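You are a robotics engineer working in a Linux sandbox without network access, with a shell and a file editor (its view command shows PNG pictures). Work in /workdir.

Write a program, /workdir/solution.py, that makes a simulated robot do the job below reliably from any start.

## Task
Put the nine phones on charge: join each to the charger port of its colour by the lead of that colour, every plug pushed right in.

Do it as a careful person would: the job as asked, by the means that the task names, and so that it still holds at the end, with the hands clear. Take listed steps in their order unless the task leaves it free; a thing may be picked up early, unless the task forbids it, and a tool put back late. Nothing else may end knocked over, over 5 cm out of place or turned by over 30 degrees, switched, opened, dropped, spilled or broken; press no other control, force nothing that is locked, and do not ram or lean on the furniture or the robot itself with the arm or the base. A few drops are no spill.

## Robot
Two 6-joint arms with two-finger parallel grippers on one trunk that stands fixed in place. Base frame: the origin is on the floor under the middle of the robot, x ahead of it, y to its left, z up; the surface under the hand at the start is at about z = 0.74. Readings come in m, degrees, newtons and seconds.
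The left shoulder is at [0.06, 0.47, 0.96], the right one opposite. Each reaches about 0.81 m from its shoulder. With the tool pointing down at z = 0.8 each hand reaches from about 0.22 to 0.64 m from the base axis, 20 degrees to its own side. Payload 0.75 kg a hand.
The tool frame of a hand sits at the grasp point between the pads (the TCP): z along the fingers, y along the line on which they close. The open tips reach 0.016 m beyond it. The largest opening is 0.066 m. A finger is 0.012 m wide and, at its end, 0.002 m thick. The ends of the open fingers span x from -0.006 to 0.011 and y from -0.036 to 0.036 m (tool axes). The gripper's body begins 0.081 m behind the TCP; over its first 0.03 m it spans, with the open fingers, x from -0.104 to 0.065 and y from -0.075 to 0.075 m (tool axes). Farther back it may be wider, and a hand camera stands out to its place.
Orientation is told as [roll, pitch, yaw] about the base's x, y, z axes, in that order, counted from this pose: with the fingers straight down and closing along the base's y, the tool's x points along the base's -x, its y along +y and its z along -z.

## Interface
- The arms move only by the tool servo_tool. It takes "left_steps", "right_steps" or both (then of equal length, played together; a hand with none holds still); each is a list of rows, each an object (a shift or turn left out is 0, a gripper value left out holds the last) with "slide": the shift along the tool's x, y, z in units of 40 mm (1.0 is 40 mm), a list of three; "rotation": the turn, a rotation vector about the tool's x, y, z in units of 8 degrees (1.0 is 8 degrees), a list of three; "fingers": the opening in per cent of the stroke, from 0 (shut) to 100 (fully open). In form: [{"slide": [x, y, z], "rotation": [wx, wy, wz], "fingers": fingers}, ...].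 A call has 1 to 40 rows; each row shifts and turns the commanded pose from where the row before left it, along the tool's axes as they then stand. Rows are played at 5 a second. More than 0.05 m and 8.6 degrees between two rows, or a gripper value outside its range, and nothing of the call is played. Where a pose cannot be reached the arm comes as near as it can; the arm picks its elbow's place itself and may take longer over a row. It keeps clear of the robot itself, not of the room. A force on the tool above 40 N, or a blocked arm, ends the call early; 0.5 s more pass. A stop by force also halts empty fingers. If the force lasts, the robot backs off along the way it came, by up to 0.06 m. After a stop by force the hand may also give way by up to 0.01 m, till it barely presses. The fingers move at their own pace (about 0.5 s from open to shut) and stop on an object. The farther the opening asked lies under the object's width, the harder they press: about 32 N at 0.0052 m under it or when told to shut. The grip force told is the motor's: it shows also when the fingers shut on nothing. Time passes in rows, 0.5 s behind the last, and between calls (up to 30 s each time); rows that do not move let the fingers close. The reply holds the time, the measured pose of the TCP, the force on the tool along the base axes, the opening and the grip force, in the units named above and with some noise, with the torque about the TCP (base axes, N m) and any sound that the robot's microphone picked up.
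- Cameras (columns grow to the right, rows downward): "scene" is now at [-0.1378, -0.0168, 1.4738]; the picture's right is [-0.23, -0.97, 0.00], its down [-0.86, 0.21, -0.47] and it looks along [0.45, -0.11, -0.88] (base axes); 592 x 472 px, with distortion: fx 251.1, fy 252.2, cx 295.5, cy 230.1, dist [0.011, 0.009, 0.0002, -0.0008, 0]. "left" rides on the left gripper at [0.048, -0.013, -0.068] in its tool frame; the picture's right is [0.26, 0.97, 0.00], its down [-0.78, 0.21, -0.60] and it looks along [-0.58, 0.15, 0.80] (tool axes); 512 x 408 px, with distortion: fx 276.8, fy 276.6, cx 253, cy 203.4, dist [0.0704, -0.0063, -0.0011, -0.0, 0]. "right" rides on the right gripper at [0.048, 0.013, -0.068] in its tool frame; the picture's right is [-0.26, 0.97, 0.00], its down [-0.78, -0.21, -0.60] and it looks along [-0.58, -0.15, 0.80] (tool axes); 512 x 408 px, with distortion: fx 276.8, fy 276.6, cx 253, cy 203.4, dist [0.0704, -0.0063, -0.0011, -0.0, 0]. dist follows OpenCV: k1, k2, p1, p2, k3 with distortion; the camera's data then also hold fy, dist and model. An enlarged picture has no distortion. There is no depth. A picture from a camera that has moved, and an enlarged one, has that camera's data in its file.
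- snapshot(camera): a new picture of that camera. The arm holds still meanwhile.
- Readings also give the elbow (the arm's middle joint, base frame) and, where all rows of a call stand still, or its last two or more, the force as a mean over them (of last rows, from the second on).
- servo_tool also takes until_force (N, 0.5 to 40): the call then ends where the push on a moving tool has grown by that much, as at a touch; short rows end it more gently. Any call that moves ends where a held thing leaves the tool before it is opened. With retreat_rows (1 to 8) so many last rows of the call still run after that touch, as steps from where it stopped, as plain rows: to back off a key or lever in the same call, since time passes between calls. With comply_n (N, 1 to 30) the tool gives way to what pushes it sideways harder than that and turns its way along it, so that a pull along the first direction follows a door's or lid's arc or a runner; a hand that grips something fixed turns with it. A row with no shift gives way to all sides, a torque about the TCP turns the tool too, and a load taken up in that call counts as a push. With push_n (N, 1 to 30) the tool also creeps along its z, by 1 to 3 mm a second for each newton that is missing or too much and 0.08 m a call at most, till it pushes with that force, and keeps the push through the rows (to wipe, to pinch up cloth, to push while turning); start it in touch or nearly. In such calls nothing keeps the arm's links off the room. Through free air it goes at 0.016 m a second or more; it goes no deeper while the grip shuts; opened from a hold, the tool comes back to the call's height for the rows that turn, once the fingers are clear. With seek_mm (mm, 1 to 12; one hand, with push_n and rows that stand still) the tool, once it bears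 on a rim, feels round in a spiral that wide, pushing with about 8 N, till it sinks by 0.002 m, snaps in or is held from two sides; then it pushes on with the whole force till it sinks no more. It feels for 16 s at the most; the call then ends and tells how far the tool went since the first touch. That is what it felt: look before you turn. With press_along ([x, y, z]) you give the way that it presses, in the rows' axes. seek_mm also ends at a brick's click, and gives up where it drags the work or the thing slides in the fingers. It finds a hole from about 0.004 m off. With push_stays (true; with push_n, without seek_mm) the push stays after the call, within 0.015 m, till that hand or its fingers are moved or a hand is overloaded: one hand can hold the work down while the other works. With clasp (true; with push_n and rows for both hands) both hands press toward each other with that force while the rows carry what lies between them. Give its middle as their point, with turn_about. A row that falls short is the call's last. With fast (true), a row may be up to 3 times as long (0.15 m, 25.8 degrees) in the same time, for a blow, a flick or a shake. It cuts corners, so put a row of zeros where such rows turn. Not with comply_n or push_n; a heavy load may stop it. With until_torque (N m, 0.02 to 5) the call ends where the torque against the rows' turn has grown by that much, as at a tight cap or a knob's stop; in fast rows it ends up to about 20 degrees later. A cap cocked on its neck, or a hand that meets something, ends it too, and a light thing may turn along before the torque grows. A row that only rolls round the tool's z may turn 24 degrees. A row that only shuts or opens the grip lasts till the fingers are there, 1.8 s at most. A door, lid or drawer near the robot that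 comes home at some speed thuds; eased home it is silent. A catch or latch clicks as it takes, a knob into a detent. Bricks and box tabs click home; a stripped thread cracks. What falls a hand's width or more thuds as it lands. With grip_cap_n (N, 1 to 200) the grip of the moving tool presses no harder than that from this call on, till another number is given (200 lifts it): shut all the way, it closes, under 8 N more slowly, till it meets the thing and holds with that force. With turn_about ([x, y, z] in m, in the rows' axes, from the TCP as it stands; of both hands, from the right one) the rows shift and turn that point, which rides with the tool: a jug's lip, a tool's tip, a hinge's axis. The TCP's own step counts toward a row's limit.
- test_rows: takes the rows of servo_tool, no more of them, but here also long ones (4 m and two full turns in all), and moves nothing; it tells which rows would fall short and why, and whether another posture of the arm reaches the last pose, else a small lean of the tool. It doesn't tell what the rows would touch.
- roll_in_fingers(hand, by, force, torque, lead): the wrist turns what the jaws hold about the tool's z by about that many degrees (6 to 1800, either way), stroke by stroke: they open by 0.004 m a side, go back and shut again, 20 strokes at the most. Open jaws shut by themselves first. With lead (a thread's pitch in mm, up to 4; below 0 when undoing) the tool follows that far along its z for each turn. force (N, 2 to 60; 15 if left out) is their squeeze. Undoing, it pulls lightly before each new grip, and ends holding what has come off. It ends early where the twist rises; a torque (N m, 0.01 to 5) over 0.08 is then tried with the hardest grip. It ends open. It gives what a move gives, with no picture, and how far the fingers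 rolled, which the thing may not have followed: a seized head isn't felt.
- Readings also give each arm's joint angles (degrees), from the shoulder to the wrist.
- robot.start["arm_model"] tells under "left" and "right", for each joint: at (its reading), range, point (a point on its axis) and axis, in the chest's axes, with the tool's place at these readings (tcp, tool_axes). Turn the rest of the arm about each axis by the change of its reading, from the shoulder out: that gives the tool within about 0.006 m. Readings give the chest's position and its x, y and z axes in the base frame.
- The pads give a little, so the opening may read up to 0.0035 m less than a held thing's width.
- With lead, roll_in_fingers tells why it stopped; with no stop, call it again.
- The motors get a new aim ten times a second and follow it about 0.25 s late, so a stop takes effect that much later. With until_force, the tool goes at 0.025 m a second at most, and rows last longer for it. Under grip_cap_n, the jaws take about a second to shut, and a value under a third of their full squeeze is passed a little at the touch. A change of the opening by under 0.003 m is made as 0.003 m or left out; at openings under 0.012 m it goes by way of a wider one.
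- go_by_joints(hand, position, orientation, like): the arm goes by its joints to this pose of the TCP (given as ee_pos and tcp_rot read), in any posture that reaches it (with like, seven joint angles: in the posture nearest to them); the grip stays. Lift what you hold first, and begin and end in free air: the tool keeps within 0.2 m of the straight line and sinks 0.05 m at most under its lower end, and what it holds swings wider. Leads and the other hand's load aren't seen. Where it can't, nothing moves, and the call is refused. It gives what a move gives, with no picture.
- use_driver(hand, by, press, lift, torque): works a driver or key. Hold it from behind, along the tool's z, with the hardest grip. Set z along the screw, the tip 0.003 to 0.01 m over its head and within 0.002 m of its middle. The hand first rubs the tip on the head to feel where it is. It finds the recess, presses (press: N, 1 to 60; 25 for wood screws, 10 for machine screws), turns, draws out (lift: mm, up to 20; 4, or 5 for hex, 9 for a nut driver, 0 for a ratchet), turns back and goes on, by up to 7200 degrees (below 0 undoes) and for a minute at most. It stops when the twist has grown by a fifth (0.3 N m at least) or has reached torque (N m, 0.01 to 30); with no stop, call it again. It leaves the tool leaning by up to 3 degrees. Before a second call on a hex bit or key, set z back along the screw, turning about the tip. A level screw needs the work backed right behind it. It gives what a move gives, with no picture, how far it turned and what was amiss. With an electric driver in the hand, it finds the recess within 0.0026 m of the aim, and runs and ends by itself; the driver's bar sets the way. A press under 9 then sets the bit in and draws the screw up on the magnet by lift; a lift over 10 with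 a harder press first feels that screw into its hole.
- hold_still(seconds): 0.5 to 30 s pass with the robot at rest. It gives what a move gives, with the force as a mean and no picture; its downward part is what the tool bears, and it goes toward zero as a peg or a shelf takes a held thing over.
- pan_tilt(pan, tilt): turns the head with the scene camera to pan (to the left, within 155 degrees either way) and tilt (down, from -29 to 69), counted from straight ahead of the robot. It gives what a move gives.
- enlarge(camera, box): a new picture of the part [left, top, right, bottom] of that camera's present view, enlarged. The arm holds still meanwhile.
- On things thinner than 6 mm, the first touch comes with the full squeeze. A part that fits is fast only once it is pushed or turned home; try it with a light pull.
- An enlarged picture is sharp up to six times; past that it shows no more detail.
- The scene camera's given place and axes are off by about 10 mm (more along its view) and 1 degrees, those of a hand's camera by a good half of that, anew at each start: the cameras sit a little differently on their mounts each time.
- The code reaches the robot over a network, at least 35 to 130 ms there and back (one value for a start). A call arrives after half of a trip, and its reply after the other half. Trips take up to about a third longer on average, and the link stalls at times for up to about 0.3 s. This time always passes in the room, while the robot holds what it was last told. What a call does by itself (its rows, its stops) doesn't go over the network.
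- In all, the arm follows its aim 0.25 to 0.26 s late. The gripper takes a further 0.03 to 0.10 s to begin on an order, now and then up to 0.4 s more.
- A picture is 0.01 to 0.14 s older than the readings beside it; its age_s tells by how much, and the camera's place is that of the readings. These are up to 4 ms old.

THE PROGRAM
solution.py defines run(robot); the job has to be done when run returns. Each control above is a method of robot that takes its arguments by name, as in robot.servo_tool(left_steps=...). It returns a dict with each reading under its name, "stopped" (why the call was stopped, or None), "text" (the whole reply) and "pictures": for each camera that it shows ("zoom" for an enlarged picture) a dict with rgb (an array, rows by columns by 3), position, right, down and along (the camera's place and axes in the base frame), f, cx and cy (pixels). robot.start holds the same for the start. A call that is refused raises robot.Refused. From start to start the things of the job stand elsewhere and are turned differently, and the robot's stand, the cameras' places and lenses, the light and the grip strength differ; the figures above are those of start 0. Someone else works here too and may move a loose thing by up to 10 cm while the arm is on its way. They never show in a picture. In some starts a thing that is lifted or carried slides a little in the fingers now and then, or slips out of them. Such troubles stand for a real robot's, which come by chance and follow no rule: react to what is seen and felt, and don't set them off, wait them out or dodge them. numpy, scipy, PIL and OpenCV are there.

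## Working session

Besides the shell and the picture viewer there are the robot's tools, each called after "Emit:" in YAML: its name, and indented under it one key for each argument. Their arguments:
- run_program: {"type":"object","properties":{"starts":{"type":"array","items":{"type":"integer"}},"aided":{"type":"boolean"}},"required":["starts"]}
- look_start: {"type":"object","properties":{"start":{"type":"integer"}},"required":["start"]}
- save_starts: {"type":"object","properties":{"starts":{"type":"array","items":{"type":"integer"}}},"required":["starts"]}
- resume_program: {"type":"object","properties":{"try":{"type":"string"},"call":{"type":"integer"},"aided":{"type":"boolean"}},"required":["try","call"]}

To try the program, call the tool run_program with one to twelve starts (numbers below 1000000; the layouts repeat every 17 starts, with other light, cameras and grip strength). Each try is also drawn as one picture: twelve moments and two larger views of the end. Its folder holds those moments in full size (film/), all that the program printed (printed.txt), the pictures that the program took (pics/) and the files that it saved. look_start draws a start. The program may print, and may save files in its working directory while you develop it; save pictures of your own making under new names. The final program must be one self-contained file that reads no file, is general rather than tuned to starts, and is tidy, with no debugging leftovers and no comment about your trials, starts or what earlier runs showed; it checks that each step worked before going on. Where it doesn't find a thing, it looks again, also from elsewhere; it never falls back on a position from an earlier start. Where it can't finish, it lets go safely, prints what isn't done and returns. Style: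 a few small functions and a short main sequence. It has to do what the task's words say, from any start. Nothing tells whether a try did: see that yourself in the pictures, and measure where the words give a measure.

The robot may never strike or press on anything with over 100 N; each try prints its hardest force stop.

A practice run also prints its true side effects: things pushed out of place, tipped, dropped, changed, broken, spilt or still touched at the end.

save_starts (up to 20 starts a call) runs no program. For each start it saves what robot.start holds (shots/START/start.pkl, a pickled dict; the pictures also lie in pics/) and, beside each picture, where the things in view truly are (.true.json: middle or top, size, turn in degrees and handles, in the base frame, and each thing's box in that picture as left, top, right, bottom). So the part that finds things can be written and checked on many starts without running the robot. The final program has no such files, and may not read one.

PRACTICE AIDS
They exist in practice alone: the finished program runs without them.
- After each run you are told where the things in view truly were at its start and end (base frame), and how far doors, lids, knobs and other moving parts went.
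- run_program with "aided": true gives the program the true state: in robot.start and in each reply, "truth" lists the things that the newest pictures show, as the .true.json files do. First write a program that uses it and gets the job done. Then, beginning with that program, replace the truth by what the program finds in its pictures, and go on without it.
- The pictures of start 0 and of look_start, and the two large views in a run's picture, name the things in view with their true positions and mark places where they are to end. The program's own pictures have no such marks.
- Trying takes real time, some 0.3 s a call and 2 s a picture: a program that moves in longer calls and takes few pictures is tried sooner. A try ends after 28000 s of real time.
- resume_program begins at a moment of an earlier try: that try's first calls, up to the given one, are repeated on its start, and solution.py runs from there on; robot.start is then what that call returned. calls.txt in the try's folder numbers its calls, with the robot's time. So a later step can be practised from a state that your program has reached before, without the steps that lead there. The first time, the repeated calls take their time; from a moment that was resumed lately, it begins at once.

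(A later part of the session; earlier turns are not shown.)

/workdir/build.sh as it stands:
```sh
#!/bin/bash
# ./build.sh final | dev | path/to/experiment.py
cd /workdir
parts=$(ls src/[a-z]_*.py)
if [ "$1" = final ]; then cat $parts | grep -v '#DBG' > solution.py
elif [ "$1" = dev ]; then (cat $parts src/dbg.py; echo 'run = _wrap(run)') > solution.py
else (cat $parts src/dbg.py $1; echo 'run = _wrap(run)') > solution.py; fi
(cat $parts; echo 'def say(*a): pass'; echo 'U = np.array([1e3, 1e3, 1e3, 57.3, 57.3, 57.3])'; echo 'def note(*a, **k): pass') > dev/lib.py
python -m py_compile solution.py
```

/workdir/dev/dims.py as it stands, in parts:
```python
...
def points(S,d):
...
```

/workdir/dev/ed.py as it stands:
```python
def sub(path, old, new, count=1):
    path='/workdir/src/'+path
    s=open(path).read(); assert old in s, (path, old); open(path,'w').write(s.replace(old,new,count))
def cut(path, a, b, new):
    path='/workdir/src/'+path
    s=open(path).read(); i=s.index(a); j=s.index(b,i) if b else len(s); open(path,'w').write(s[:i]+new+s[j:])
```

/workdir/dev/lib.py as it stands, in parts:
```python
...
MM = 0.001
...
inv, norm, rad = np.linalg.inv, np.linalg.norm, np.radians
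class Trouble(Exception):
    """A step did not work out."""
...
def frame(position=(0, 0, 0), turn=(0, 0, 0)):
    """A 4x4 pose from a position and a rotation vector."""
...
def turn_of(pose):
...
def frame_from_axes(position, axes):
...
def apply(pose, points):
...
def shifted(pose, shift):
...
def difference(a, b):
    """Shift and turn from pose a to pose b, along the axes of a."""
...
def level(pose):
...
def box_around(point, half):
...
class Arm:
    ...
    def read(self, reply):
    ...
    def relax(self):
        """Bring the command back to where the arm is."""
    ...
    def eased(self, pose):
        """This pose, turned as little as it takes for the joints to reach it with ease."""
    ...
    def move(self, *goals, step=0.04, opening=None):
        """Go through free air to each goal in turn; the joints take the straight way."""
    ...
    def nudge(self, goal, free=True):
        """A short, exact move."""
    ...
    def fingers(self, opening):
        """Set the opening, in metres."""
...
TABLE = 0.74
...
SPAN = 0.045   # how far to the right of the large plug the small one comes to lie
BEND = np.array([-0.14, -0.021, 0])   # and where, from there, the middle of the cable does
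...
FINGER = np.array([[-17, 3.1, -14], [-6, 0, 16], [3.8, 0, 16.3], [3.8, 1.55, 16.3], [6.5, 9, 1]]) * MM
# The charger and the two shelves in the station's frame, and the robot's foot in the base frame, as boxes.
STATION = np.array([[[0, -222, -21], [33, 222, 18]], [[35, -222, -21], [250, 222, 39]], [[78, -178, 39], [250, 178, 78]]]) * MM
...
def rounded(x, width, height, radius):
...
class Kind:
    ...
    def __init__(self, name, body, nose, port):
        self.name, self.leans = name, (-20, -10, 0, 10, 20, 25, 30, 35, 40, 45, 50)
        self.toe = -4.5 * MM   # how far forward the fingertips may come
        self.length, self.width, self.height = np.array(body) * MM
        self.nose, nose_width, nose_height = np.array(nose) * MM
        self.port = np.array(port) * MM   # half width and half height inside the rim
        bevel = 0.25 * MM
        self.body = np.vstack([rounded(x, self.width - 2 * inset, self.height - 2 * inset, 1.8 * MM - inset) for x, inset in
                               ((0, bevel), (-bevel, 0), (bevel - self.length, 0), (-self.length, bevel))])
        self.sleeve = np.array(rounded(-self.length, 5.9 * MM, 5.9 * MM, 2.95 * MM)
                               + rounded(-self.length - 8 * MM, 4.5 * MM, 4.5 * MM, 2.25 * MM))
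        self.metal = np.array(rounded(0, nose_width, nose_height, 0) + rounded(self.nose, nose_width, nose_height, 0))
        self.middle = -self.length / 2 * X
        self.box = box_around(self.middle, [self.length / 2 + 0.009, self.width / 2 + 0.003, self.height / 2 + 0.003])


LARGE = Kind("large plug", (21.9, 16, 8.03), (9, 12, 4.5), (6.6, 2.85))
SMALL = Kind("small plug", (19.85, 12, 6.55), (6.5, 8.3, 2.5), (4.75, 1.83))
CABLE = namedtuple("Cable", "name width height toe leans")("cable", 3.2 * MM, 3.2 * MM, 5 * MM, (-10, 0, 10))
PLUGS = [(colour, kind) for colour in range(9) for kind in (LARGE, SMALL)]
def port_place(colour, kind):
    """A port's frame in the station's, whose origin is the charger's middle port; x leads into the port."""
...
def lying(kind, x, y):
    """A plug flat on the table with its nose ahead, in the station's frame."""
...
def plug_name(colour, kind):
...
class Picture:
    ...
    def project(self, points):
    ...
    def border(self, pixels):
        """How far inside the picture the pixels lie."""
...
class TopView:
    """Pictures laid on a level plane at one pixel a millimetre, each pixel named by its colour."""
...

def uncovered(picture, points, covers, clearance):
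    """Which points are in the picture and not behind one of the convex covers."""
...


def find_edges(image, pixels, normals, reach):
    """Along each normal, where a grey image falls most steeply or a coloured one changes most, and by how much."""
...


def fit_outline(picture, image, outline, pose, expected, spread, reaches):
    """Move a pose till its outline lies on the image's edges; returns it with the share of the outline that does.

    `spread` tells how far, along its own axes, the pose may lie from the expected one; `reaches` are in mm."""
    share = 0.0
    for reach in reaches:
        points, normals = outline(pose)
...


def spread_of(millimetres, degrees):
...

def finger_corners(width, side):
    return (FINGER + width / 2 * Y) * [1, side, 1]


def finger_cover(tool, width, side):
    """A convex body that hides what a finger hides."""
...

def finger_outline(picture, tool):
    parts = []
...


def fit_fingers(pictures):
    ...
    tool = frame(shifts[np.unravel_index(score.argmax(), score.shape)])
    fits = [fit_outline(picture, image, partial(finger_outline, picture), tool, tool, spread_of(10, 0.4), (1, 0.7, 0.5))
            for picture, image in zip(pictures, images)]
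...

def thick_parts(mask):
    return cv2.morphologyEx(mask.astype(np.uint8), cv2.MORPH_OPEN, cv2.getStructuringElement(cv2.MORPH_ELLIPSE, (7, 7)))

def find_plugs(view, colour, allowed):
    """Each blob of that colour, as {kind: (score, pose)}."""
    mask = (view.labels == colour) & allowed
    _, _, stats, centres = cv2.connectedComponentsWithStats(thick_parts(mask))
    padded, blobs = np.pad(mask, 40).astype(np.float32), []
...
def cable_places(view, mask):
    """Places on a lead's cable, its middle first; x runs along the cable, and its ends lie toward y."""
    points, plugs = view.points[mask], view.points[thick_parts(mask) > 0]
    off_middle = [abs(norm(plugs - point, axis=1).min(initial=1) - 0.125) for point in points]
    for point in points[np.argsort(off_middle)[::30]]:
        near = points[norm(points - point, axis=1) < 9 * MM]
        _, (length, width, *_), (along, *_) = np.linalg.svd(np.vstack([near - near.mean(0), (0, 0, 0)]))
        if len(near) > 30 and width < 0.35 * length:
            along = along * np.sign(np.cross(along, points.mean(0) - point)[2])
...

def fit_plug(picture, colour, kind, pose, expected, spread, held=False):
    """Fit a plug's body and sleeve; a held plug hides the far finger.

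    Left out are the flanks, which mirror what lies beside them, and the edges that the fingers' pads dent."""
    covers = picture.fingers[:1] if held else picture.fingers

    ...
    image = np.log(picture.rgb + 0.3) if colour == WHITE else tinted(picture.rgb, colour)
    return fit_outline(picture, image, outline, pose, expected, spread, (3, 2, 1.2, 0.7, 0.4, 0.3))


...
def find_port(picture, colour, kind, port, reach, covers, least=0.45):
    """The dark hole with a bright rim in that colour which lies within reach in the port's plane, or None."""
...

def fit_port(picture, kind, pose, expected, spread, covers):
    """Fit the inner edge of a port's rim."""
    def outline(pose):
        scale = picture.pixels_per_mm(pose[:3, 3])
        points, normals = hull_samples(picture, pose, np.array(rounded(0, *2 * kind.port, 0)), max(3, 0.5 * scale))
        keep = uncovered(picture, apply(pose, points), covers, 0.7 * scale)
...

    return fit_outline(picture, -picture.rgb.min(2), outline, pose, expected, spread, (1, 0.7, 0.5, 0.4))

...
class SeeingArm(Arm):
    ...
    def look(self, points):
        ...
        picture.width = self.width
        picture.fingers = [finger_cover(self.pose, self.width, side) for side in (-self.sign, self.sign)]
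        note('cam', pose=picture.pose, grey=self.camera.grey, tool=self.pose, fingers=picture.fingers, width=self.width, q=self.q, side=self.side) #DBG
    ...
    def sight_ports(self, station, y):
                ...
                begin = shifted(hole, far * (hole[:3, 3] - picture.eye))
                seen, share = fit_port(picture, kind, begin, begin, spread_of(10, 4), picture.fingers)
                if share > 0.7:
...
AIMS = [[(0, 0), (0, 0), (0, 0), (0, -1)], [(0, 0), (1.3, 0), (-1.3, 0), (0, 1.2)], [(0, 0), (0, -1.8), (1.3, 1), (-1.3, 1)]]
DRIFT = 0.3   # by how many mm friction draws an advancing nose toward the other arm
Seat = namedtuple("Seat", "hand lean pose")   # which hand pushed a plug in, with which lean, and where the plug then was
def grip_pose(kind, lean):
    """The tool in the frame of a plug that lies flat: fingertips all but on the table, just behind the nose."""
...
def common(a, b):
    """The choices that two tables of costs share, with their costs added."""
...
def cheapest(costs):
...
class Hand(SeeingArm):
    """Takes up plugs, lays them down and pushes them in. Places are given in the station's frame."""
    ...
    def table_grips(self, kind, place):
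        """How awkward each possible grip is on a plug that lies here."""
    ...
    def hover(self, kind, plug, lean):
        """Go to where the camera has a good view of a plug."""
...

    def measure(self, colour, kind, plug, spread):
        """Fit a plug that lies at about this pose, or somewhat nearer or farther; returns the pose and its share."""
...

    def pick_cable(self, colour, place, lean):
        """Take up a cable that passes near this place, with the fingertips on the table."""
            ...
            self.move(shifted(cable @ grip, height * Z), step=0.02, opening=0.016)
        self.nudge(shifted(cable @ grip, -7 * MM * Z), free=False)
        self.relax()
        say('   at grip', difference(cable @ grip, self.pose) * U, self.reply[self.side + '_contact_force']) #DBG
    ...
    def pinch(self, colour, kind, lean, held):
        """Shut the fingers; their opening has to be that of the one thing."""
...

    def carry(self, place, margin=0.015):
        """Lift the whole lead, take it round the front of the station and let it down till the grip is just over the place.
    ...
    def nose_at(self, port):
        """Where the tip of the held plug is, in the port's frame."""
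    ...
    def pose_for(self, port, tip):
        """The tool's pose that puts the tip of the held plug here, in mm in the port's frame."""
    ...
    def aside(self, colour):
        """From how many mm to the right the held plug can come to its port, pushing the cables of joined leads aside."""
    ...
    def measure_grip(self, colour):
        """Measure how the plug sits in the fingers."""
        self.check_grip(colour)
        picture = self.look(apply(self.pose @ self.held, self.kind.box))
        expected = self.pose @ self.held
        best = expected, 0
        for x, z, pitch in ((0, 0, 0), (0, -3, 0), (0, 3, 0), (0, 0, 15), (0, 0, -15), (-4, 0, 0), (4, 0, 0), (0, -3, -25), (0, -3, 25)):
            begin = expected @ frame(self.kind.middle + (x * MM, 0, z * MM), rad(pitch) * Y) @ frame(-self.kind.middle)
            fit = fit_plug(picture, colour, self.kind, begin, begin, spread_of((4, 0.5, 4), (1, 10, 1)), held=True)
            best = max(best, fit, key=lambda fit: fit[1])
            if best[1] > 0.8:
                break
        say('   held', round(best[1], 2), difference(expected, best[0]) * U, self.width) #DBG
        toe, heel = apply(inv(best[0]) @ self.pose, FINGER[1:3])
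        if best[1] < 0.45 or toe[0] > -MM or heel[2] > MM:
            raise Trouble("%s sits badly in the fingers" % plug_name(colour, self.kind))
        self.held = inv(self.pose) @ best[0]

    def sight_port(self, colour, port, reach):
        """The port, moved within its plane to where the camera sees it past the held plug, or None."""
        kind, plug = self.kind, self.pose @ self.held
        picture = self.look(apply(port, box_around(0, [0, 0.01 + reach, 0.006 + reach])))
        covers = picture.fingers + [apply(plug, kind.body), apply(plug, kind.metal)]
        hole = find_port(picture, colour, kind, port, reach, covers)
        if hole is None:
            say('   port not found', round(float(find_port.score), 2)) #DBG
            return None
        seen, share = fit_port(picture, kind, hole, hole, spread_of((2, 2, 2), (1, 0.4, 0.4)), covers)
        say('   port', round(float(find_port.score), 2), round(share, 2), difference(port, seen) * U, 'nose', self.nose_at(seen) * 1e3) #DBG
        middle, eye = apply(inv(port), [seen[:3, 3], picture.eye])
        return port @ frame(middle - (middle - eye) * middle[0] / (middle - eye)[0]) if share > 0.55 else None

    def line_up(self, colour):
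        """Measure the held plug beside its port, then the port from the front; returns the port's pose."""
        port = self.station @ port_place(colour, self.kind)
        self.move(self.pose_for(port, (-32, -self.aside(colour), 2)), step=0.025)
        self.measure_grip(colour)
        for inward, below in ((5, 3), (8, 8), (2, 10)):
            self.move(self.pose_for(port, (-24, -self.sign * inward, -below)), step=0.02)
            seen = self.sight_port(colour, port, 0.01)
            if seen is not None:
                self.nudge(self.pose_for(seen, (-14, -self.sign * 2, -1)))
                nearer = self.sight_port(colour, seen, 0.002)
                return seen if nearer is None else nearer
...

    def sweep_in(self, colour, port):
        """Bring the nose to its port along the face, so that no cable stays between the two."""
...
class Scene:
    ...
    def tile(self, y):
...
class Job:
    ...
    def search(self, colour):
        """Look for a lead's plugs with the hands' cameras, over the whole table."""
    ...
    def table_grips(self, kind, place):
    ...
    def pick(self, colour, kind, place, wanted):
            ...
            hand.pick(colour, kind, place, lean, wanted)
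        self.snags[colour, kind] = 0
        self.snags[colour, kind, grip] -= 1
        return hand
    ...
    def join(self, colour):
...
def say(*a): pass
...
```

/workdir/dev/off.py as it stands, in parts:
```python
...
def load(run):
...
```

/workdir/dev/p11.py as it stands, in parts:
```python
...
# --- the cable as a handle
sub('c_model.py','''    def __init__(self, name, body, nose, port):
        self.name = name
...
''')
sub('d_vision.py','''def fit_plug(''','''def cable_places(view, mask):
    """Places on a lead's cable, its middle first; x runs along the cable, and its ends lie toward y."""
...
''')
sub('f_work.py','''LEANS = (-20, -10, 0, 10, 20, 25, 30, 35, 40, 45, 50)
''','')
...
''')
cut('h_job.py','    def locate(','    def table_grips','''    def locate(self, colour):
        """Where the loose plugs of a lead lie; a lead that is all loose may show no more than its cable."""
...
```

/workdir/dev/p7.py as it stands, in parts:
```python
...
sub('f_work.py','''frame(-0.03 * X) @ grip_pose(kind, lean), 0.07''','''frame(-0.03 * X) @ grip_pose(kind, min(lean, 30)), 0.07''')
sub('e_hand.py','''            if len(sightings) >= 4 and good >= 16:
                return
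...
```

View /workdir/tmp/a.png

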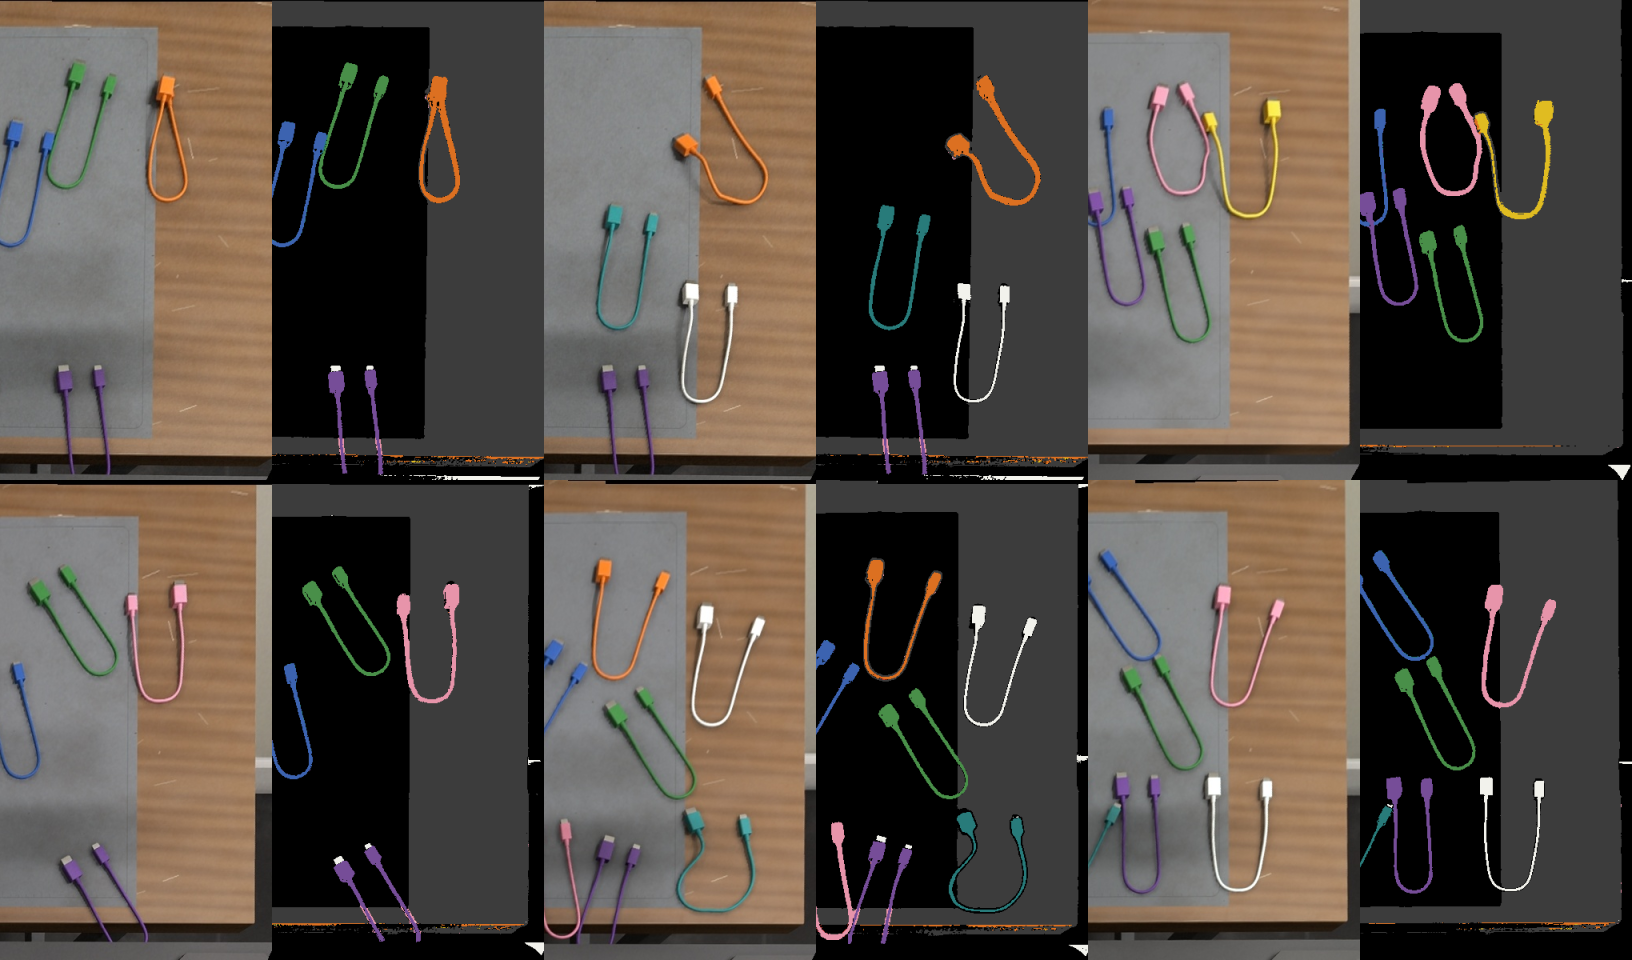

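```bash
cd /workdir/dev; cat > p12.py <<'E'
from ed import *
sub('c_model.py','''# The charger and the two shelves''','''# More corners of a finger, farther up, and those of its knuckle.
SHANK = np.array([[-25, 5, -40], [-15, 35, -40], [13, 26, -30], [13.5, 5.8, -45]]) * MM
KNUCKLE = np.array([[x, y, z] for x, z in ((0, -45), (21, -45), (22, -54)) for y in (6, 20)]) * MM
# The charger and the two shelves''')
cut('d_vision.py','def uncovered(','def find_edges','''def gaps(picture, points, covers):
    """By how many pixels each point lies clear of the convex covers."""
    hulls = [cv2.convexHull(picture.project(cover).astype(np.float32)) for cover in covers]
    return np.array([min([-cv2.pointPolygonTest(hull, pixel, True) for hull in hulls], default=np.inf)
                     for pixel in picture.project(points).tolist()])


def uncovered(picture, points, covers, clearance):
    return (picture.border(picture.project(points)) > 3) & (gaps(picture, points, covers) > clearance)


''')
cut('d_vision.py','def finger_corners(','def finger_outline','''def finger_corners(width, side, corners=FINGER):
    return (corners + width / 2 * Y) * [1, side, 1]


def finger_covers(tool, width, near):
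    """Convex bodies that hide what the finger on the camera's side, its knuckle and the other finger hide."""
    finger = np.r_[FINGER, SHANK]
    return [apply(tool, finger_corners(width, side, part)) for side, part in ((near, finger), (near, KNUCKLE), (-near, finger))]


''')
sub('d_vision.py','def fit_outline(picture, image, outline, pose, expected, spread, reaches):','def fit_outline(picture, image, outline, expected, spread, reaches):')
sub('d_vision.py','''    share = 0.0
    for reach in reaches:''','''    pose, share = expected, 0.0
    for reach in reaches:''')
sub('d_vision.py','picture), tool, tool, spread_of','picture), tool, spread_of')
sub('d_vision.py','def fit_plug(picture, colour, kind, pose, expected, spread, held=False):\n    """Fit a plug\'s body and sleeve; a held plug hides the far finger.','def fit_plug(picture, colour, kind, begins, spread, held=False):\n    """Fit a plug\'s body and sleeve, from one pose after the other till it fits well; a held plug hides the far finger.')
sub('d_vision.py','picture.fingers[:1] if held','picture.fingers[:-1] if held')
sub('d_vision.py','''    return fit_outline(picture, image, outline, pose, expected, spread, (3, 2, 1.2, 0.7, 0.4, 0.3))
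''','''    best = begins[0], 0
    for begin in begins:
        best = max(best, fit_outline(picture, image, outline, begin, spread, (3, 2, 1.2, 0.7, 0.4, 0.3)), key=lambda fit: fit[1])
        if best[1] > 0.8:
            break
    return best
''')
sub('d_vision.py','def fit_port(picture, kind, pose, expected, spread, covers):','def fit_port(picture, kind, begin, spread, covers):')
sub('d_vision.py','np.array(rounded(0, *2 * kind.port, 0)), max(3','kind.rim, max(3')
sub('d_vision.py','outline, pose, expected, spread, (1, 0.7, 0.5, 0.4))','outline, begin, spread, (1, 0.7, 0.5, 0.4))')
sub('d_vision.py','def thick_parts(mask):','def thick_parts(mask, size):')
sub('d_vision.py','MORPH_ELLIPSE, (7, 7)))','MORPH_ELLIPSE, (size, size)))')
sub('d_vision.py','WithStats(thick_parts(mask))','WithStats(thick_parts(mask, 7))')
sub('d_vision.py','view.points[thick_parts(mask) > 0]','view.points[thick_parts(mask, 10) > 0]')
sub('d_vision.py','axis=1) < 9 * MM]','axis=1) < 12 * MM]')
sub('d_vision.py','len(near) > 30 and width < 0.35 * length','len(near) > 40 and width < 0.38 * length')
sub('c_model.py','''        bevel = 0.25 * MM
''','''        self.rim = np.array(rounded(0, *2 * self.port, 0)[::4])
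        bevel = 0.25 * MM
''')
sub('c_model.py','''self.height / 2 + 0.003])
''','''self.height / 2 + 0.003])

    def tilted(self, plug, degrees):
        """A plug's pose with its nose tipped down about its middle."""
        return plug @ frame(self.middle, rad(degrees) * Y) @ frame(-self.middle)
''')
sub('e_hand.py','[finger_cover(self.pose, self.width, side) for side in (-self.sign, self.sign)]','finger_covers(self.pose, self.width, -self.sign)')
sub('e_hand.py','fit_port(picture, kind, begin, begin,','fit_port(picture, kind, begin,')
cut('f_work.py','    def measure(self','    def pick_cable','''    def measure(self, colour, kind, plug, spread, tilts=(0,)):
        """Fit a plug that lies at about this pose, or somewhat nearer or farther; returns the pose and its share."""
        picture = self.look(apply(plug, kind.box * 1.2))
        begins = [shifted(kind.tilted(plug, tilt), far * (plug[:3, 3] - picture.eye)) for tilt in tilts for far in (0, -0.05, 0.05)]
        best = fit_plug(picture, colour, kind, begins, spread) #DBG
        say('   fit', round(best[1], 2), difference(plug, best[0]) * U) #DBG
        return best #DBG
        return fit_plug(picture, colour, kind, begins, spread)

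    def spot(self, colour, kind, guess):
        """The pose of a plug that lies near the guess. One of the other kind would seem to lie far off the table's plane."""
        for reach in (0.07, 0.14):
            blobs = self.blobs(colour, apply(guess, kind.middle), reach)
            for blob in sorted(blobs, key=lambda blob: blob[LARGE][0] + blob[SMALL][0] - 3 * blob[kind][0]):
                score, pose = blob[kind]
                if score > 0.45:
                    plug, share = self.measure(colour, kind, pose, spread_of(10, (5, 5, 10)), (0, 22, -15))
                    say('   spot', round(score, 2), (plug - guess)[:3, 3] * 1e3) #DBG
                    if share > 0.55 and -9 * MM < plug[2, 3] - kind.height / 2 - TABLE < 14 * MM:
                        return plug
        raise Trouble("%s is not where it was" % plug_name(colour, kind))

    def pick(self, colour, kind, place, lean, wanted):
        """Take up a plug that lies near this place, with this lean or else with another of the wanted grips."""
        plug = planned = self.station @ place
        for _ in range(2):
            guess = level(plug)
            self.hover(kind, guess, lean)
            plug = self.spot(colour, kind, guess)
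            grips = common(self.table_grips(kind, inv(self.station) @ plug), wanted)
            if (self, lean) not in grips and (grips or norm((plug - planned)[:2, 3]) > 0.015):
                _, lean = cheapest(grips)
            if norm((plug - guess)[:3, 3]) < 0.04:
                break
        say('  pick', self.side, lean, (inv(self.station) @ plug)[:3, 3] * 1e3, np.degrees(turn_of(inv(self.station) @ plug))) #DBG
        self.home = lying(kind, *(inv(self.station) @ plug)[:2, 3])
        self.grasp(colour, kind, plug, lean)

    def settle(self, goal, free):
        """Nudge the tool till it is at the goal; returns how far off it stays."""
        for _ in range(3):
            if norm((goal - self.pose)[:3, 3]) > 1.5 * MM:
                self.nudge(goal, free)
        return norm((goal - self.pose)[:3, 3])

    def grasp(self, colour, kind, plug, lean):
        grip = grip_pose(kind, lean)
        self.move(self.eased(shifted(plug @ grip, 0.04 * Z)), shifted(plug @ grip, 0.012 * Z), step=0.02, opening=kind.width + 0.012)
        plug, share = self.measure(colour, kind, plug, spread_of(3, 2))
        if share < 0.4:
            raise Trouble("%s has moved" % plug_name(colour, kind))
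        self.settle(shifted(plug @ grip, 5 * MM * Z), True)
        if self.settle(plug @ grip, False) > 4.5 * MM:
            say('   at grip', difference(plug @ grip, self.pose) * U, self.reply[self.side + '_contact_force']) #DBG
            raise Trouble("something is in the way beside %s" % plug_name(colour, kind))
        say('   at grip', difference(plug @ grip, self.pose) * U, self.reply[self.side + '_contact_force']) #DBG
        if (self.pose - plug @ grip)[2, 3] > 1.5 * MM:
            self.relax()
        self.pinch(colour, kind, lean, inv(grip) @ frame(difference(inv(grip), inv(self.pose) @ plug)[:3] * [1, 0, 1]))

''')
sub('f_work.py','''        self.nudge(shifted(cable @ grip, -7 * MM * Z), free=False)
''','''        for depth in (0, 4 * MM, 8 * MM):
            self.nudge(shifted(cable @ grip, -depth * Z), free=False)
            if (self.pose - cable @ grip)[2, 3] > 3 * MM - depth:
                break
''')
sub('f_work.py','def carry(self, place, margin=0.015):','def carry(self, place, margin=0.025):')
cut('f_work.py','        picture = self.look(apply(self.pose @ self.held, self.kind.box))','    def sweep_in','''        picture = self.look(apply(self.pose @ self.held, self.kind.box))
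        begins = [self.kind.tilted(self.pose @ self.held @ frame((x * MM, 0, z * MM)), tilt) for x, z, tilt in SLIPS]
        plug, share = fit_plug(picture, colour, self.kind, begins, spread_of((4, 0.5, 4), (1, 10, 1)), held=True)
        say('   held', round(share, 2), difference(begins[0], plug) * U, self.width) #DBG
        toe, heel = apply(inv(plug) @ self.pose, FINGER[1:3])
        if share < 0.45 or toe[0] > -MM or heel[2] > MM:
            raise Trouble("%s sits badly in the fingers" % plug_name(colour, self.kind))
        self.held = inv(self.pose) @ plug

    def covers(self):
        """What the fingers and the held plug hide."""
        plug = [apply(self.pose @ self.held, part) for part in (self.kind.body, self.kind.metal)]
        return finger_covers(self.pose, self.width, -self.sign) + plug

    def viewpoint(self, port, gap):
        """The pose, with the nose this many mm before the port, from which the port shows best between the fingers."""
        covers = [apply(inv(self.pose @ self.seat), cover) for cover in self.covers()]

        def worth(tip):
            rim = apply(inv(self.pose_for(port, tip) @ self.seat) @ port, self.kind.rim)
            return min(gaps(self.camera.raw, rim, covers).min(), 6) - norm(tip[1:]) / 4

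        tip = max([(-gap, y, z) for y in range(-12, 13, 2) for z in range(-6, 9, 2)], key=worth) #DBG
        say('   viewpoint', tip, round(worth(tip) + norm(tip[1:]) / 4, 1)) #DBG
        return self.pose_for(port, max([(-gap, y, z) for y in range(-12, 13, 2) for z in range(-6, 9, 2)], key=worth))

    def sight_port(self, colour, port, reach):
        """The port, moved within its plane to where the camera sees it past the held plug, or None."""
        picture = self.look(apply(port, box_around(0, [0, 0.01 + reach, 0.006 + reach])))
        hole = find_port(picture, colour, self.kind, port, reach, self.covers())
        if hole is None:
            say('   port not found', round(float(find_port.score), 2)) #DBG
            return None
        seen, share = fit_port(picture, self.kind, hole, spread_of((2, 2, 2), (1, 0.4, 0.4)), self.covers())
        say('   port', round(float(find_port.score), 2), round(share, 2), difference(port, seen) * U, 'nose', self.nose_at(seen) * 1e3) #DBG
        middle, eye = apply(inv(port), [seen[:3, 3], picture.eye])
        return port @ frame(middle - (middle - eye) * middle[0] / (middle - eye)[0]) if share > 0.55 else None

    def line_up(self, colour):
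        """Measure the held plug beside its port, then the port from the front; returns the port's pose."""
        port = self.station @ port_place(colour, self.kind)
        self.move(self.pose_for(port, (-32, -self.aside(colour), 2)), step=0.025)
        self.measure_grip(colour)
        for gap, astray in ((20, 0), (14, 0), (18, 4), (18, -4)):
            self.move(self.viewpoint(shifted(port, astray * MM * Y), gap), step=0.02)
            seen = self.sight_port(colour, port, 0.01)
            if seen is not None:
                self.nudge(self.viewpoint(seen, 13))
                nearer = self.sight_port(colour, seen, 0.002)
                return seen if nearer is None else nearer
        raise Trouble("the port for %s is not in view" % plug_name(colour, self.kind))

''')
sub('f_work.py','DRIFT = 0.3','''# How a plug may have slipped in the fingers: mm forward and up, and degrees nose down.
SLIPS = [(0, 0, 0), (0, -3, 0), (0, 3, 0), (0, 0, 15), (0, 0, -15), (-4, 0, 0), (4, 0, 0), (0, -3, -25), (0, -3, 25)]
DRIFT = 0.3''')
sub('h_job.py','''        self.snags[colour, kind] = 0
''','''        self.snags[colour, kind] = self.snags[colour, LARGE] = 0
''')
E
python p12.py; cd ..; ./build.sh dev; cd dev; cat > a49.py <<'E'
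import pickle, numpy as np, cv2
import lib; from lib import *
np.set_printoptions(precision=1,suppress=True)
D=pickle.load(open('/workdir/runs/036_start100/log.pkl','rb')); log=D['log']
pics={e['call']:e for e in log if e['tag']=='pic'}; cams={e['call']:e for e in log if e['tag']=='cam'}
def pic(c):
    e=pics[c]; P=Picture({**e['pic'],'rgb':cv2.imdecode(e['pic']['rgb'],1)[:,:,::-1]},cams[c]['pose'],cams[c]['grey']); P.fingers=finger_covers(cams[c]['tool'],cams[c]['width'],1); return P
for a,b in ((720,721),(743,744)):
    P=pic(a); m=np.array([.625,-.42,.744]); V=TopView([P],m[:2]-.07,m[:2]+.07,.744); B=find_plugs(V,5,V.seen); pose=max(B,key=lambda b:b[LARGE][0])[LARGE][1]
    P=pic(b)
    for t in (0,22,-15):
        for far in (0,-.05,.05):
            p,s=fit_plug(P,5,LARGE,[shifted(LARGE.tilted(pose,t),far*(pose[:3,3]-P.eye))],spread_of(10,(5,5,10))); print(t,far,round(s,2),difference(pose,p)*U,p[2,3].round(4))
# viewpoints for many camera seats
class R: pass
H=Hand.__new__(Hand); H.sign=-1; H.side='right'
H.camera=R(); H.camera.raw=Picture(dict(rgb=np.zeros((408,512,3)),f=276.8,cx=253,cy=203),np.eye(4),1)
Hand.pose=np.eye(4)
seat0=frame_from_axes([.048,.013,-.068],[[-.26,.97,0],[-.78,-.21,-.6],[-.58,-.15,.8]])
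lib.say=lambda *a: out.append(a[1:])
for d in ((0,0,0),(-10.4,4.8,-1.8),(-10,10,0),(0,10,0),(0,-10,0),(10,0,0),(-10,0,10),(0,8,-10),(-14,8,-5)):
    out=[]; H.seat=shifted(seat0,np.array(d)*MM)
    for kind,lean in ((LARGE,30),(SMALL,20),(SMALL,35),(SMALL,50)):
        H.kind=kind; H.held=inv(grip_pose(kind,lean)); H.width=kind.width-1.1*MM
        for gap in (20,13): H.viewpoint(frame(),gap)
    print(d,' '.join('%s %.0f'%(t[1:],w) for t,w in out))
E
python a49.py; python a44.py | cut -c1-200
```

```text
0 0 0.3 [ 5.5  3.3 -4.9 -2.9  0.6 -3.3] 0.7391
0 -0.05 0.47 [ -1.7  -0.2   0.8 -10.5   7.9   2.5] 0.7448
0 0.05 0.37 [ 13.    7.9 -11.6   2.1   2.3  -1.1] 0.7324
22 0 1.0 [ 3.1  3.6 -4.8 -4.8 19.9 12.9] 0.7392
22 -0.05 0.99 [ 2.8  3.4 -4.5 -4.7 20.1 13. ] 0.7395
22 0.05 1.0 [ 3.3  3.7 -5.  -4.8 19.7 12.9] 0.739
-15 0 0.18 [ -0.8  -1.3   2.1   1.4 -13.1  -9.7] 0.7461
-15 -0.05 0.18 [ -4.4  -4.    5.8   1.4 -12.8 -10. ] 0.7498
-15 0.05 0.14 [  5.1   2.4  -3.    1.3 -13.2  -9.1] 0.741
0 0 0.33 [ 6.5  3.9 -5.3 -2.8  0.7 -2.5] 0.7387
0 -0.05 0.49 [  0.4   1.3  -0.6 -10.9   6.9   2.6] 0.7434
0 0.05 0.36 [ 11.6   7.  -10.    1.5   1.7  -1.3] 0.734
22 0 1.0 [ 3.8  4.  -4.9 -4.8 19.8 13. ] 0.7391
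22 -0.05 0.97 [ 3.5  3.7 -4.6 -4.8 19.9 13.1] 0.7394
22 0.05 1.0 [ 4.1  4.2 -5.2 -4.8 19.6 12.8] 0.7388
-15 0 0.17 [ -0.5  -1.4   2.8   1.6 -13.3  -9.2] 0.7468
-15 -0.05 0.19 [ -5.9  -5.1   8.1   1.9 -13.4  -9.7] 0.7521
-15 0.05 0.13 [  4.1   1.9  -1.6   1.5 -13.3  -7.7] 0.7424
(0, 0, 0) (4, 0) 6 (4, -4) 6 (4, 0) 6 (4, 0) 6 (4, -2) 6 (4, -4) 6 (4, -4) 5 (4, -6) 4
(-10.4, 4.8, -1.8) (12, -4) 6 (10, -6) 5 (8, 8) -3 (8, 6) 2 (10, 0) 3 (8, -2) 3 (8, -2) 2 (6, -2) 1
(-10, 10, 0) (12, 6) -2 (12, 0) 1 (12, 8) -9 (12, 8) -3 (12, 8) -3 (12, -2) -3 (12, -2) -2 (10, -2) -4
(0, 10, 0) (12, 0) 5 (10, -2) 4 (12, 6) 1 (10, 2) 1 (12, -4) 1 (10, -6) 0 (10, -4) 0 (-12, 8) 2
(0, -10, 0) (0, 0) 6 (0, -4) 6 (0, 0) 6 (0, 0) 6 (2, -2) 6 (0, -6) 6 (0, -6) 4 (0, -6) 4
(10, 0, 0) (4, -2) 6 (4, -4) 6 (4, 0) 6 (4, 0) 6 (4, -2) 6 (4, -6) 5 (4, -6) 4 (2, -6) 2
(-10, 0, 10) (4, 0) 6 (4, -2) 6 (4, 0) 6 (4, 0) 6 (6, 0) 6 (4, -2) 6 (6, -6) 6 (4, -6) 6
(0, 8, -10) (10, 0) 6 (8, -2) 6 (10, 2) 3 (8, 2) 2 (10, -4) 3 (8, -4) 2 (8, -2) 1 (6, -2) 0
(-14, 8, -5) (12, 8) -24 (12, 8) -18 (12, -6) -33 (2, 8) -26 (6, 8) -14 (8, 8) -7 (10, 4) -3 (8, 2) -3
0 [] (-83 -46 4) (-141 -29 -79) (-141 -17 -89) (-141 -23 -81) (-95 -35 -3) (-144 -21 -76) (-142 -29 -81) (-139 -27 -76) (-142 -18 -80)
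1 [] (-84 -1 -179) (-105 -25 -79) (-139 -15 -84) (-137 -16 -91) (-133 -29 -51) (-132 8 -126) (-108 -17 -78) (-138 -24 -87) (-118 -46 -10)
2 ['red 3.0'] (-113 6 -180) (-140 -15 -91) (-137 -2 -85) (-141 -14 -93) (-107 -35 -3) (-140 -11 -109) (-142 -19 -90) (-136 -32 -46) (-139 -21 -84)
3 [] (-136 -29 -88) (-137 -31 -70) (-138 -17 -98) (-141 -15 -98) (-134 -30 -54) (-137 -29 -76) (-126 -23 -89) (-139 -22 -88) (-102 -45 3)
4 ['orange missing'] (-80 4 175) (-138 -26 -76) (-137 -21 -80) (-136 -16 -105) (-141 -15 -91) (-66 -111 -39) (-137 -21 -87) (-96 3 -180)
5 [] (-126 -41 -10) (-142 -15 -94) (-135 -5 -147) (-144 -14 -108) (-145 -30 -87) (-147 -16 -80) (-145 -24 -88) (-142 -5 -121) (-146 -13 -107)
6 ['red 1.0'] (-105 6 176) (-145 -21 -84) (-140 5 -95) (-145 -31 -66) (-50 1 177) (-146 -17 -96) (-145 -27 -87) (-143 -29 -73) (-138 -32 -79)
7 [] (-143 -14 -114) (-146 -21 -82) (-146 -24 -81) (-143 -22 -84) (-145 -13 -87) (-146 -12 -110) (-146 -27 -85) (-142 -11 -119) (-113 -43 -2)
8 ['red 1.7'] (-140 -22 -102) (-140 -20 -83) (-89 3 -178) (-140 -16 -89) (-138 -18 -80) (-140 -32 -68) (-141 -23 -85) (-141 -15 -101) (-138 -27 -76)
9 [] (-143 -21 -88) (-141 -24 -85) (-107 -43 -1) (-140 -25 -85) (-146 -9 -99) (-107 -30 -95) (-145 -17 -98) (-142 -26 -75) (-84 -42 2)
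10 ['red 3.3'] (-134 -35 -33) (-144 -11 -102) (-143 -16 -81) (-138 -26 -84) (-103 -34 1) (-142 -25 -86) (-111 31 -115) (-140 -26 -78) (-80 2 180)
11 [] (-69 -42 2) (-138 -12 -95) (-80 -42 3) (-138 -23 -90) (-139 -22 -90) (-140 -14 -95) (-138 -22 -88) (-139 -15 -96) (-137 -27 -77)
12 [] (-141 -23 -82) (-142 -20 -94) (-141 -24 -86) (-142 -20 -83) (-70 -39 -1) (-142 -21 -77) (-139 -21 -100) (-144 -15 -95) (-77 -41 3)
13 [] (-69 -41 1) (-138 -27 -85) (-137 -27 -84) (-144 -10 -103) (-94 -34 -6) (-137 -20 -81) (-100 -96 -61) (-140 -17 -100) (-136 -8 -134)
14 ['yellow 8.0'] (-121 5 -172) (-142 -36 -84) (-139 -24 -87) (-140 -21 -86) (-143 -12 -85) (-140 -19 -102) (-140 -14 -102) (-140 -22 -91) (-79 -40 -2)
15 [] (-141 -12 -97) (-141 -18 -95) (-86 -42 1) (-141 -27 -80) (-93 -2 -179) (-138 -34 -62) (-138 -32 -80) (-141 -11 -100) (-78 2 -177)
16 ['purple 8.0'] (-100 5 178) (-140 -18 -90) (-141 -24 -91) (-140 -21 -88) (-142 -9 -106) (-142 -20 -104) (-143 -24 -86) (-140 -23 -91) (-113 7 179)
```

```bash
cd /workdir/dev; cat > a50.py <<'E'
import pickle, glob, numpy as np, re
from lib import *
np.set_printoptions(precision=1,suppress=True)
seen={}
for f in sorted(glob.glob('/workdir/runs/0[23]*/log.txt')):
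    if int(f.split('/')[3][:3])<25: continue
    L=[l for l in open(f) if ' fingers ' in l and '[' in l][:2]
    for k,l in enumerate(L):
        m=re.search(r'fingers ([\d.]+) \[([^\]]*)\]',l)
        if m and float(m[1])>.8: seen[f.split('start')[1].split('/')[0],k]=np.array(m[2].split(),float)*[-1,(1 if k==0 else -1),-1]
A=np.array(list(seen.values())); ax=np.array([[-.26,.97,0],[-.78,-.21,-.6],[-.58,-.15,.8]])
print(len(A)); print(A.mean(0),A.std(0)); B=A@ax.T; print(B.mean(0),B.std(0),B.min(0),B.max(0)); print(A[np.argsort(A[:,1]-.5*A[:,0])[-6:]])
E
python a50.py
```

```text
34
[-5.3 -0.3  0.7] [5.1 3.8 5.5]
[1.1 3.8 3.7] [3.9 3.  6.9] [-9. -2. -8.] [ 7.   9.5 18. ]
[[ -1.4   6.9   0.3]
 [-13.7   1.    5.3]
 [ -7.1   4.8  -4.2]
 [ -9.    4.3  -3.2]
 [-13.1   2.8   3.6]
 [-18.1   1.6   7.2]]
```

```bash
cd /workdir/dev; cat mock.py
```

```text
"""kinematic mock of the whole job on the saved surveys"""
import sys, pickle, json, time
import lib; from lib import *
from tools import load
from ortho import rundir
np.set_printoptions(precision=2,suppress=True,linewidth=200)
VERB='-v' in sys.argv
def test(s, seed=0):
    rng=np.random.default_rng(s+100*seed); out=[]
    lib.say=lambda *a: (out.append(' '.join(map(str,a))), VERB and print(*a))
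    start=pickle.load(open(f'/workdir/shots/{s}/start.pkl','rb'))
    class R: Refused=KeyError
    R.start=start
    shots=[load(f'{rundir(s)}/pics/00{k}_zoom') for k in (4,5,6)]
    c=Camera(None,'scene',shots[1]); c.balance(Picture(shots[1],camera_pose(shots[1]),c.grey),grid(np.arange(.3,.42,.004),np.arange(-.2,.2,.004),TABLE))
    S=Scene.__new__(Scene); S.tile=lambda y: Picture(shots[TILES.index(y)],camera_pose(shots[TILES.index(y)]),c.grey)
    S.station=find_station([S.tile(y) for y in TILES],(.3,-.5),(.7,.5))[1]; S.survey(set())
    P={k:S.plugs(k,[LARGE,SMALL]) for k in range(9)}
    truth={t['name']:t for t in json.load(open(f'/workdir/shots/{s}/pics/000_scene.true.json'))['things']}
    d=np.median([np.array(truth[NAMES[k]+' large plug']['centre'])-apply(S.station@P[k][LARGE],LARGE.middle) for k in range(9) if NAMES[k]+' large plug' in truth and LARGE in P[k]],0)
    station=frame(S.station[:3,3]+d*[1,1,0])
    S.survey=lambda *a: None; S.shows_right_of=lambda *a: True; R.hold_still=lambda **k: None; S.plugs=lambda k,kinds: {a:b for a,b in P[k].items() if a in kinds}
    st=dict(t=0,room=1,relays=0,ins=[])
    def play(self,path,opening=None):
        st['t']+=.2*len(self.rows(path))+.65
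        for q in path:
            T=self.chain.forward(q-self.lead(0))[0]
            r=min(clearance(apply(inv(self.station)@T,GRIPPER[np.abs(GRIPPER[:,1])>.02]),STATION),clearance(apply(T,GRIPPER),FOOT)) if self.station is not None else 1
            if r<st['room']: st['room']=r; st['where']=out[-1:] 
        self.aim=path[-1]; self.q=self.goal
        if opening is not None: self.width=opening if opening else st['kind'].width-.0012
    if not hasattr(Arm,'read0'): Arm.read0=Arm.read
    Arm.read=lambda self,r: r and self.read0(r)
    Hand.play=play; Hand.learn=lambda *a:None; Hand.anchor=lambda *a:None
    Hand.fingers=lambda self,o:(play(self,[self.aim]*5,o))
    Hand.look=lambda *a:None
    def spot(self,colour,kind,guess): st['kind']=kind; st['colour']=colour; return self.station@P[colour][kind]
    Hand.spot=spot; lib.fit_plug=lambda pic,c,k,pose,*a,**kw:(pose,1); Hand.measure=lambda s,c,k,p,sp:(p,1)
    Hand.sight_port=lambda self,c,port,*a: port
    def paint(k,x,y):
        S.leads[S.leads==k]=-1; m=np.zeros(S.leads.shape,np.uint8)
        pts=S.view.index([[x+.005,y,0],[x-.135,y,0],[x-.135,y-.04,0],[x-.02,y-.075,0]])[:,::-1].astype(np.int32)
        cv2.polylines(m,[pts],False,1,4); S.leads[m>0]=k
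    def set_down(self,place,old=SETDOWN):
        kind,k=self.kind,st['colour']; old(self,place); st['relays']+=1
        x,y=place[:2,3]
        if (k,LARGE) in J.seats: P[k][SMALL]=place; return
        y+=SPAN*(kind is SMALL); P[k]={LARGE:lying(LARGE,x,y),SMALL:lying(SMALL,x-.025,y-.07)@frame(turn=-.5*Z)}; paint(k,x,y)
    Hand.set_down=set_down
    def press(self,port,aim):
        for f in FORCES[:5]: self.push(self.pose_for(port,8*X),X,f)
        k=st['colour']; y=port_place(k,LARGE)[1,3]
        lean=np.degrees(np.arctan2(self.pose[0,2],-self.pose[2,2])); st['ins'].append('%s%d/%d'%(self.side[0],round(lean),self.aside(k)))
        if self.kind is LARGE: P[k][SMALL]=lying(SMALL,-.065,y-.08-self.aside(k)*MM*.9)@frame(turn=-.75*Z)
        S.leads[S.leads==k]=-1
        return True
    Hand.press=lambda *a:(press(*a),0)
    J=Job.__new__(Job); J.left,J.right=J.hands=[Hand(R,x) for x in ('left','right')]
    J.seats,J.known,J.snags,J.scene,J.patience={},{},Counter(),S,40
    for h in J.hands: h.station=station.copy(); h.chain.offsets=rad(rng.normal(size=6)*[.4,.4,.4,3,1.5,2.5]); h.park()
    t0=time.time()
    J.attempt(J.sort_leads)
    for k in range(9): J.attempt(J.join,k)
    print(s,station[:2,3],'seated',len(J.seats),'relays',st['relays'],'t %d cpu %d room %.0f'%(st['t'],time.time()-t0,st['room']*1e3),' '.join(st['ins']))
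    print('    ',' | '.join(o[6:] for o in out if o.startswith('relay')), [o for o in out if 'TROUB' in o][:3], '')
SETDOWN=Hand.set_down
for s in [int(a) for a in sys.argv[1:] if a[0]!='-'] or range(17): test(s)
```

```bash
cd /workdir/dev; cat > p13.py <<'E'
from ed import *
sub('f_work.py','''"""Measure the held plug beside its port, then the port from the front; returns the port's pose."""''','''"""Measure the held plug beside its port, then the port from the front; returns the port's pose.

        A port that the fingers hide from every side is placed by the ports seen before."""''')
sub('f_work.py','''        raise Trouble("the port for %s is not in view" % plug_name(colour, self.kind))
''','''        say('TROUBLE (blind)') #DBG
        return port
''')
E
python p13.py; python - <<'E'
s=open('mock.py').read()
s=s.replace("lib.fit_plug=lambda pic,c,k,pose,*a,**kw:(pose,1); Hand.measure=lambda s,c,k,p,sp:(p,1)","""lib.fit_plug=lambda pic,c,k,b,*a,**kw:(b[0],1); Hand.measure=lambda s,c,k,p,*a:(p,1)
    def top_view(self,m,reach):
        st['kind']=CABLE; V=R(); V.points=np.tile(m,(30,1)); V.labels=np.full(30,st['colour']); return V
    Hand.top_view=top_view
    def pick_cable(self,colour,*a): st['colour']=colour; PICKC(self,colour,*a)
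    Hand.pick_cable=pick_cable""")
s=s.replace("y+=SPAN*(kind is SMALL);","x,y=(x,y)-BEND[:2]*(kind is CABLE);")
s=s.replace("SETDOWN=Hand.set_down","SETDOWN=Hand.set_down; PICKC=Hand.pick_cable")
s=s.replace("Counter(),S,40","Counter(),S,40; J.pops=0")
s=s.replace("' | '.join(o[6:] for o in out if o.startswith('relay'))","' '.join(o.split()[1]+'*'*('cable' in o) for o in out if o.startswith('relay'))")
open('mock.py','w').write(s)
E
cd ..; ./build.sh dev; cd dev; (python mock.py 14 15 4 & python mock.py 10 11 16; wait)
```

```text
10 [0.48 0.03] seated 18 relays 7 t 808 cpu 24 room 0 l30/40 l20/40 l30/40 l25/40 l30/40 l30/40 l30/40 l30/40 r35/40 l30/40 r25/40 r35/40 r10/40 r30/40 r30/40 r30/40 r30/40 r30/40
     white orange orange teal teal blue green [] 
11 [0.48 0.03] seated 18 relays 9 t 853 cpu 25 room 0 l30/40 l20/40 l30/40 l25/40 l25/40 l30/40 l30/40 l30/40 r30/40 l30/40 r20/40 r35/40 r30/40 r30/40 r30/40 r30/40 r35/40 r30/40
     pink white orange orange teal teal blue green white [] 
16 [ 0.44 -0.12] seated 18 relays 8 t 827 cpu 24 room 0 l30/40 l30/40 r10/40 l30/22 r30/40 r30/40 r20/40 r30/40 r10/40 r30/40 r30/40 r30/40 r20/40 r30/40 r30/40 r30/40 r30/40 r30/40
     yellow yellow orange orange teal teal white purple [] 
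14 [0.48 0.03] seated 18 relays 8 t 824 cpu 26 room 0 l10/40 l20/40 l30/40 l25/40 l10/40 l30/40 l30/40 l30/40 r30/40 l30/40 r30/40 r35/40 r20/40 r30/40 r30/40 r30/40 r30/40 r30/40
     white orange orange teal teal blue* green purple [] 
15 [0.48 0.03] seated 18 relays 8 t 838 cpu 24 room 0 l30/40 l20/40 l30/40 l25/40 l10/40 l30/40 l30/40 l30/40 r30/40 l30/40 r30/40 r35/40 r20/40 r30/40 r20/40 r30/40 r25/40 r30/40
     orange orange teal teal white white blue green [] 
4 [0.48 0.03] seated 18 relays 8 t 833 cpu 24 room 0 l10/40 l25/40 l30/40 l25/40 l10/40 l30/40 l30/40 l30/40 r30/40 l30/40 r10/40 r35/40 r30/40 r30/40 r30/40 r30/40 r30/40 r30/40
     pink white orange orange teal teal blue green [] 
```

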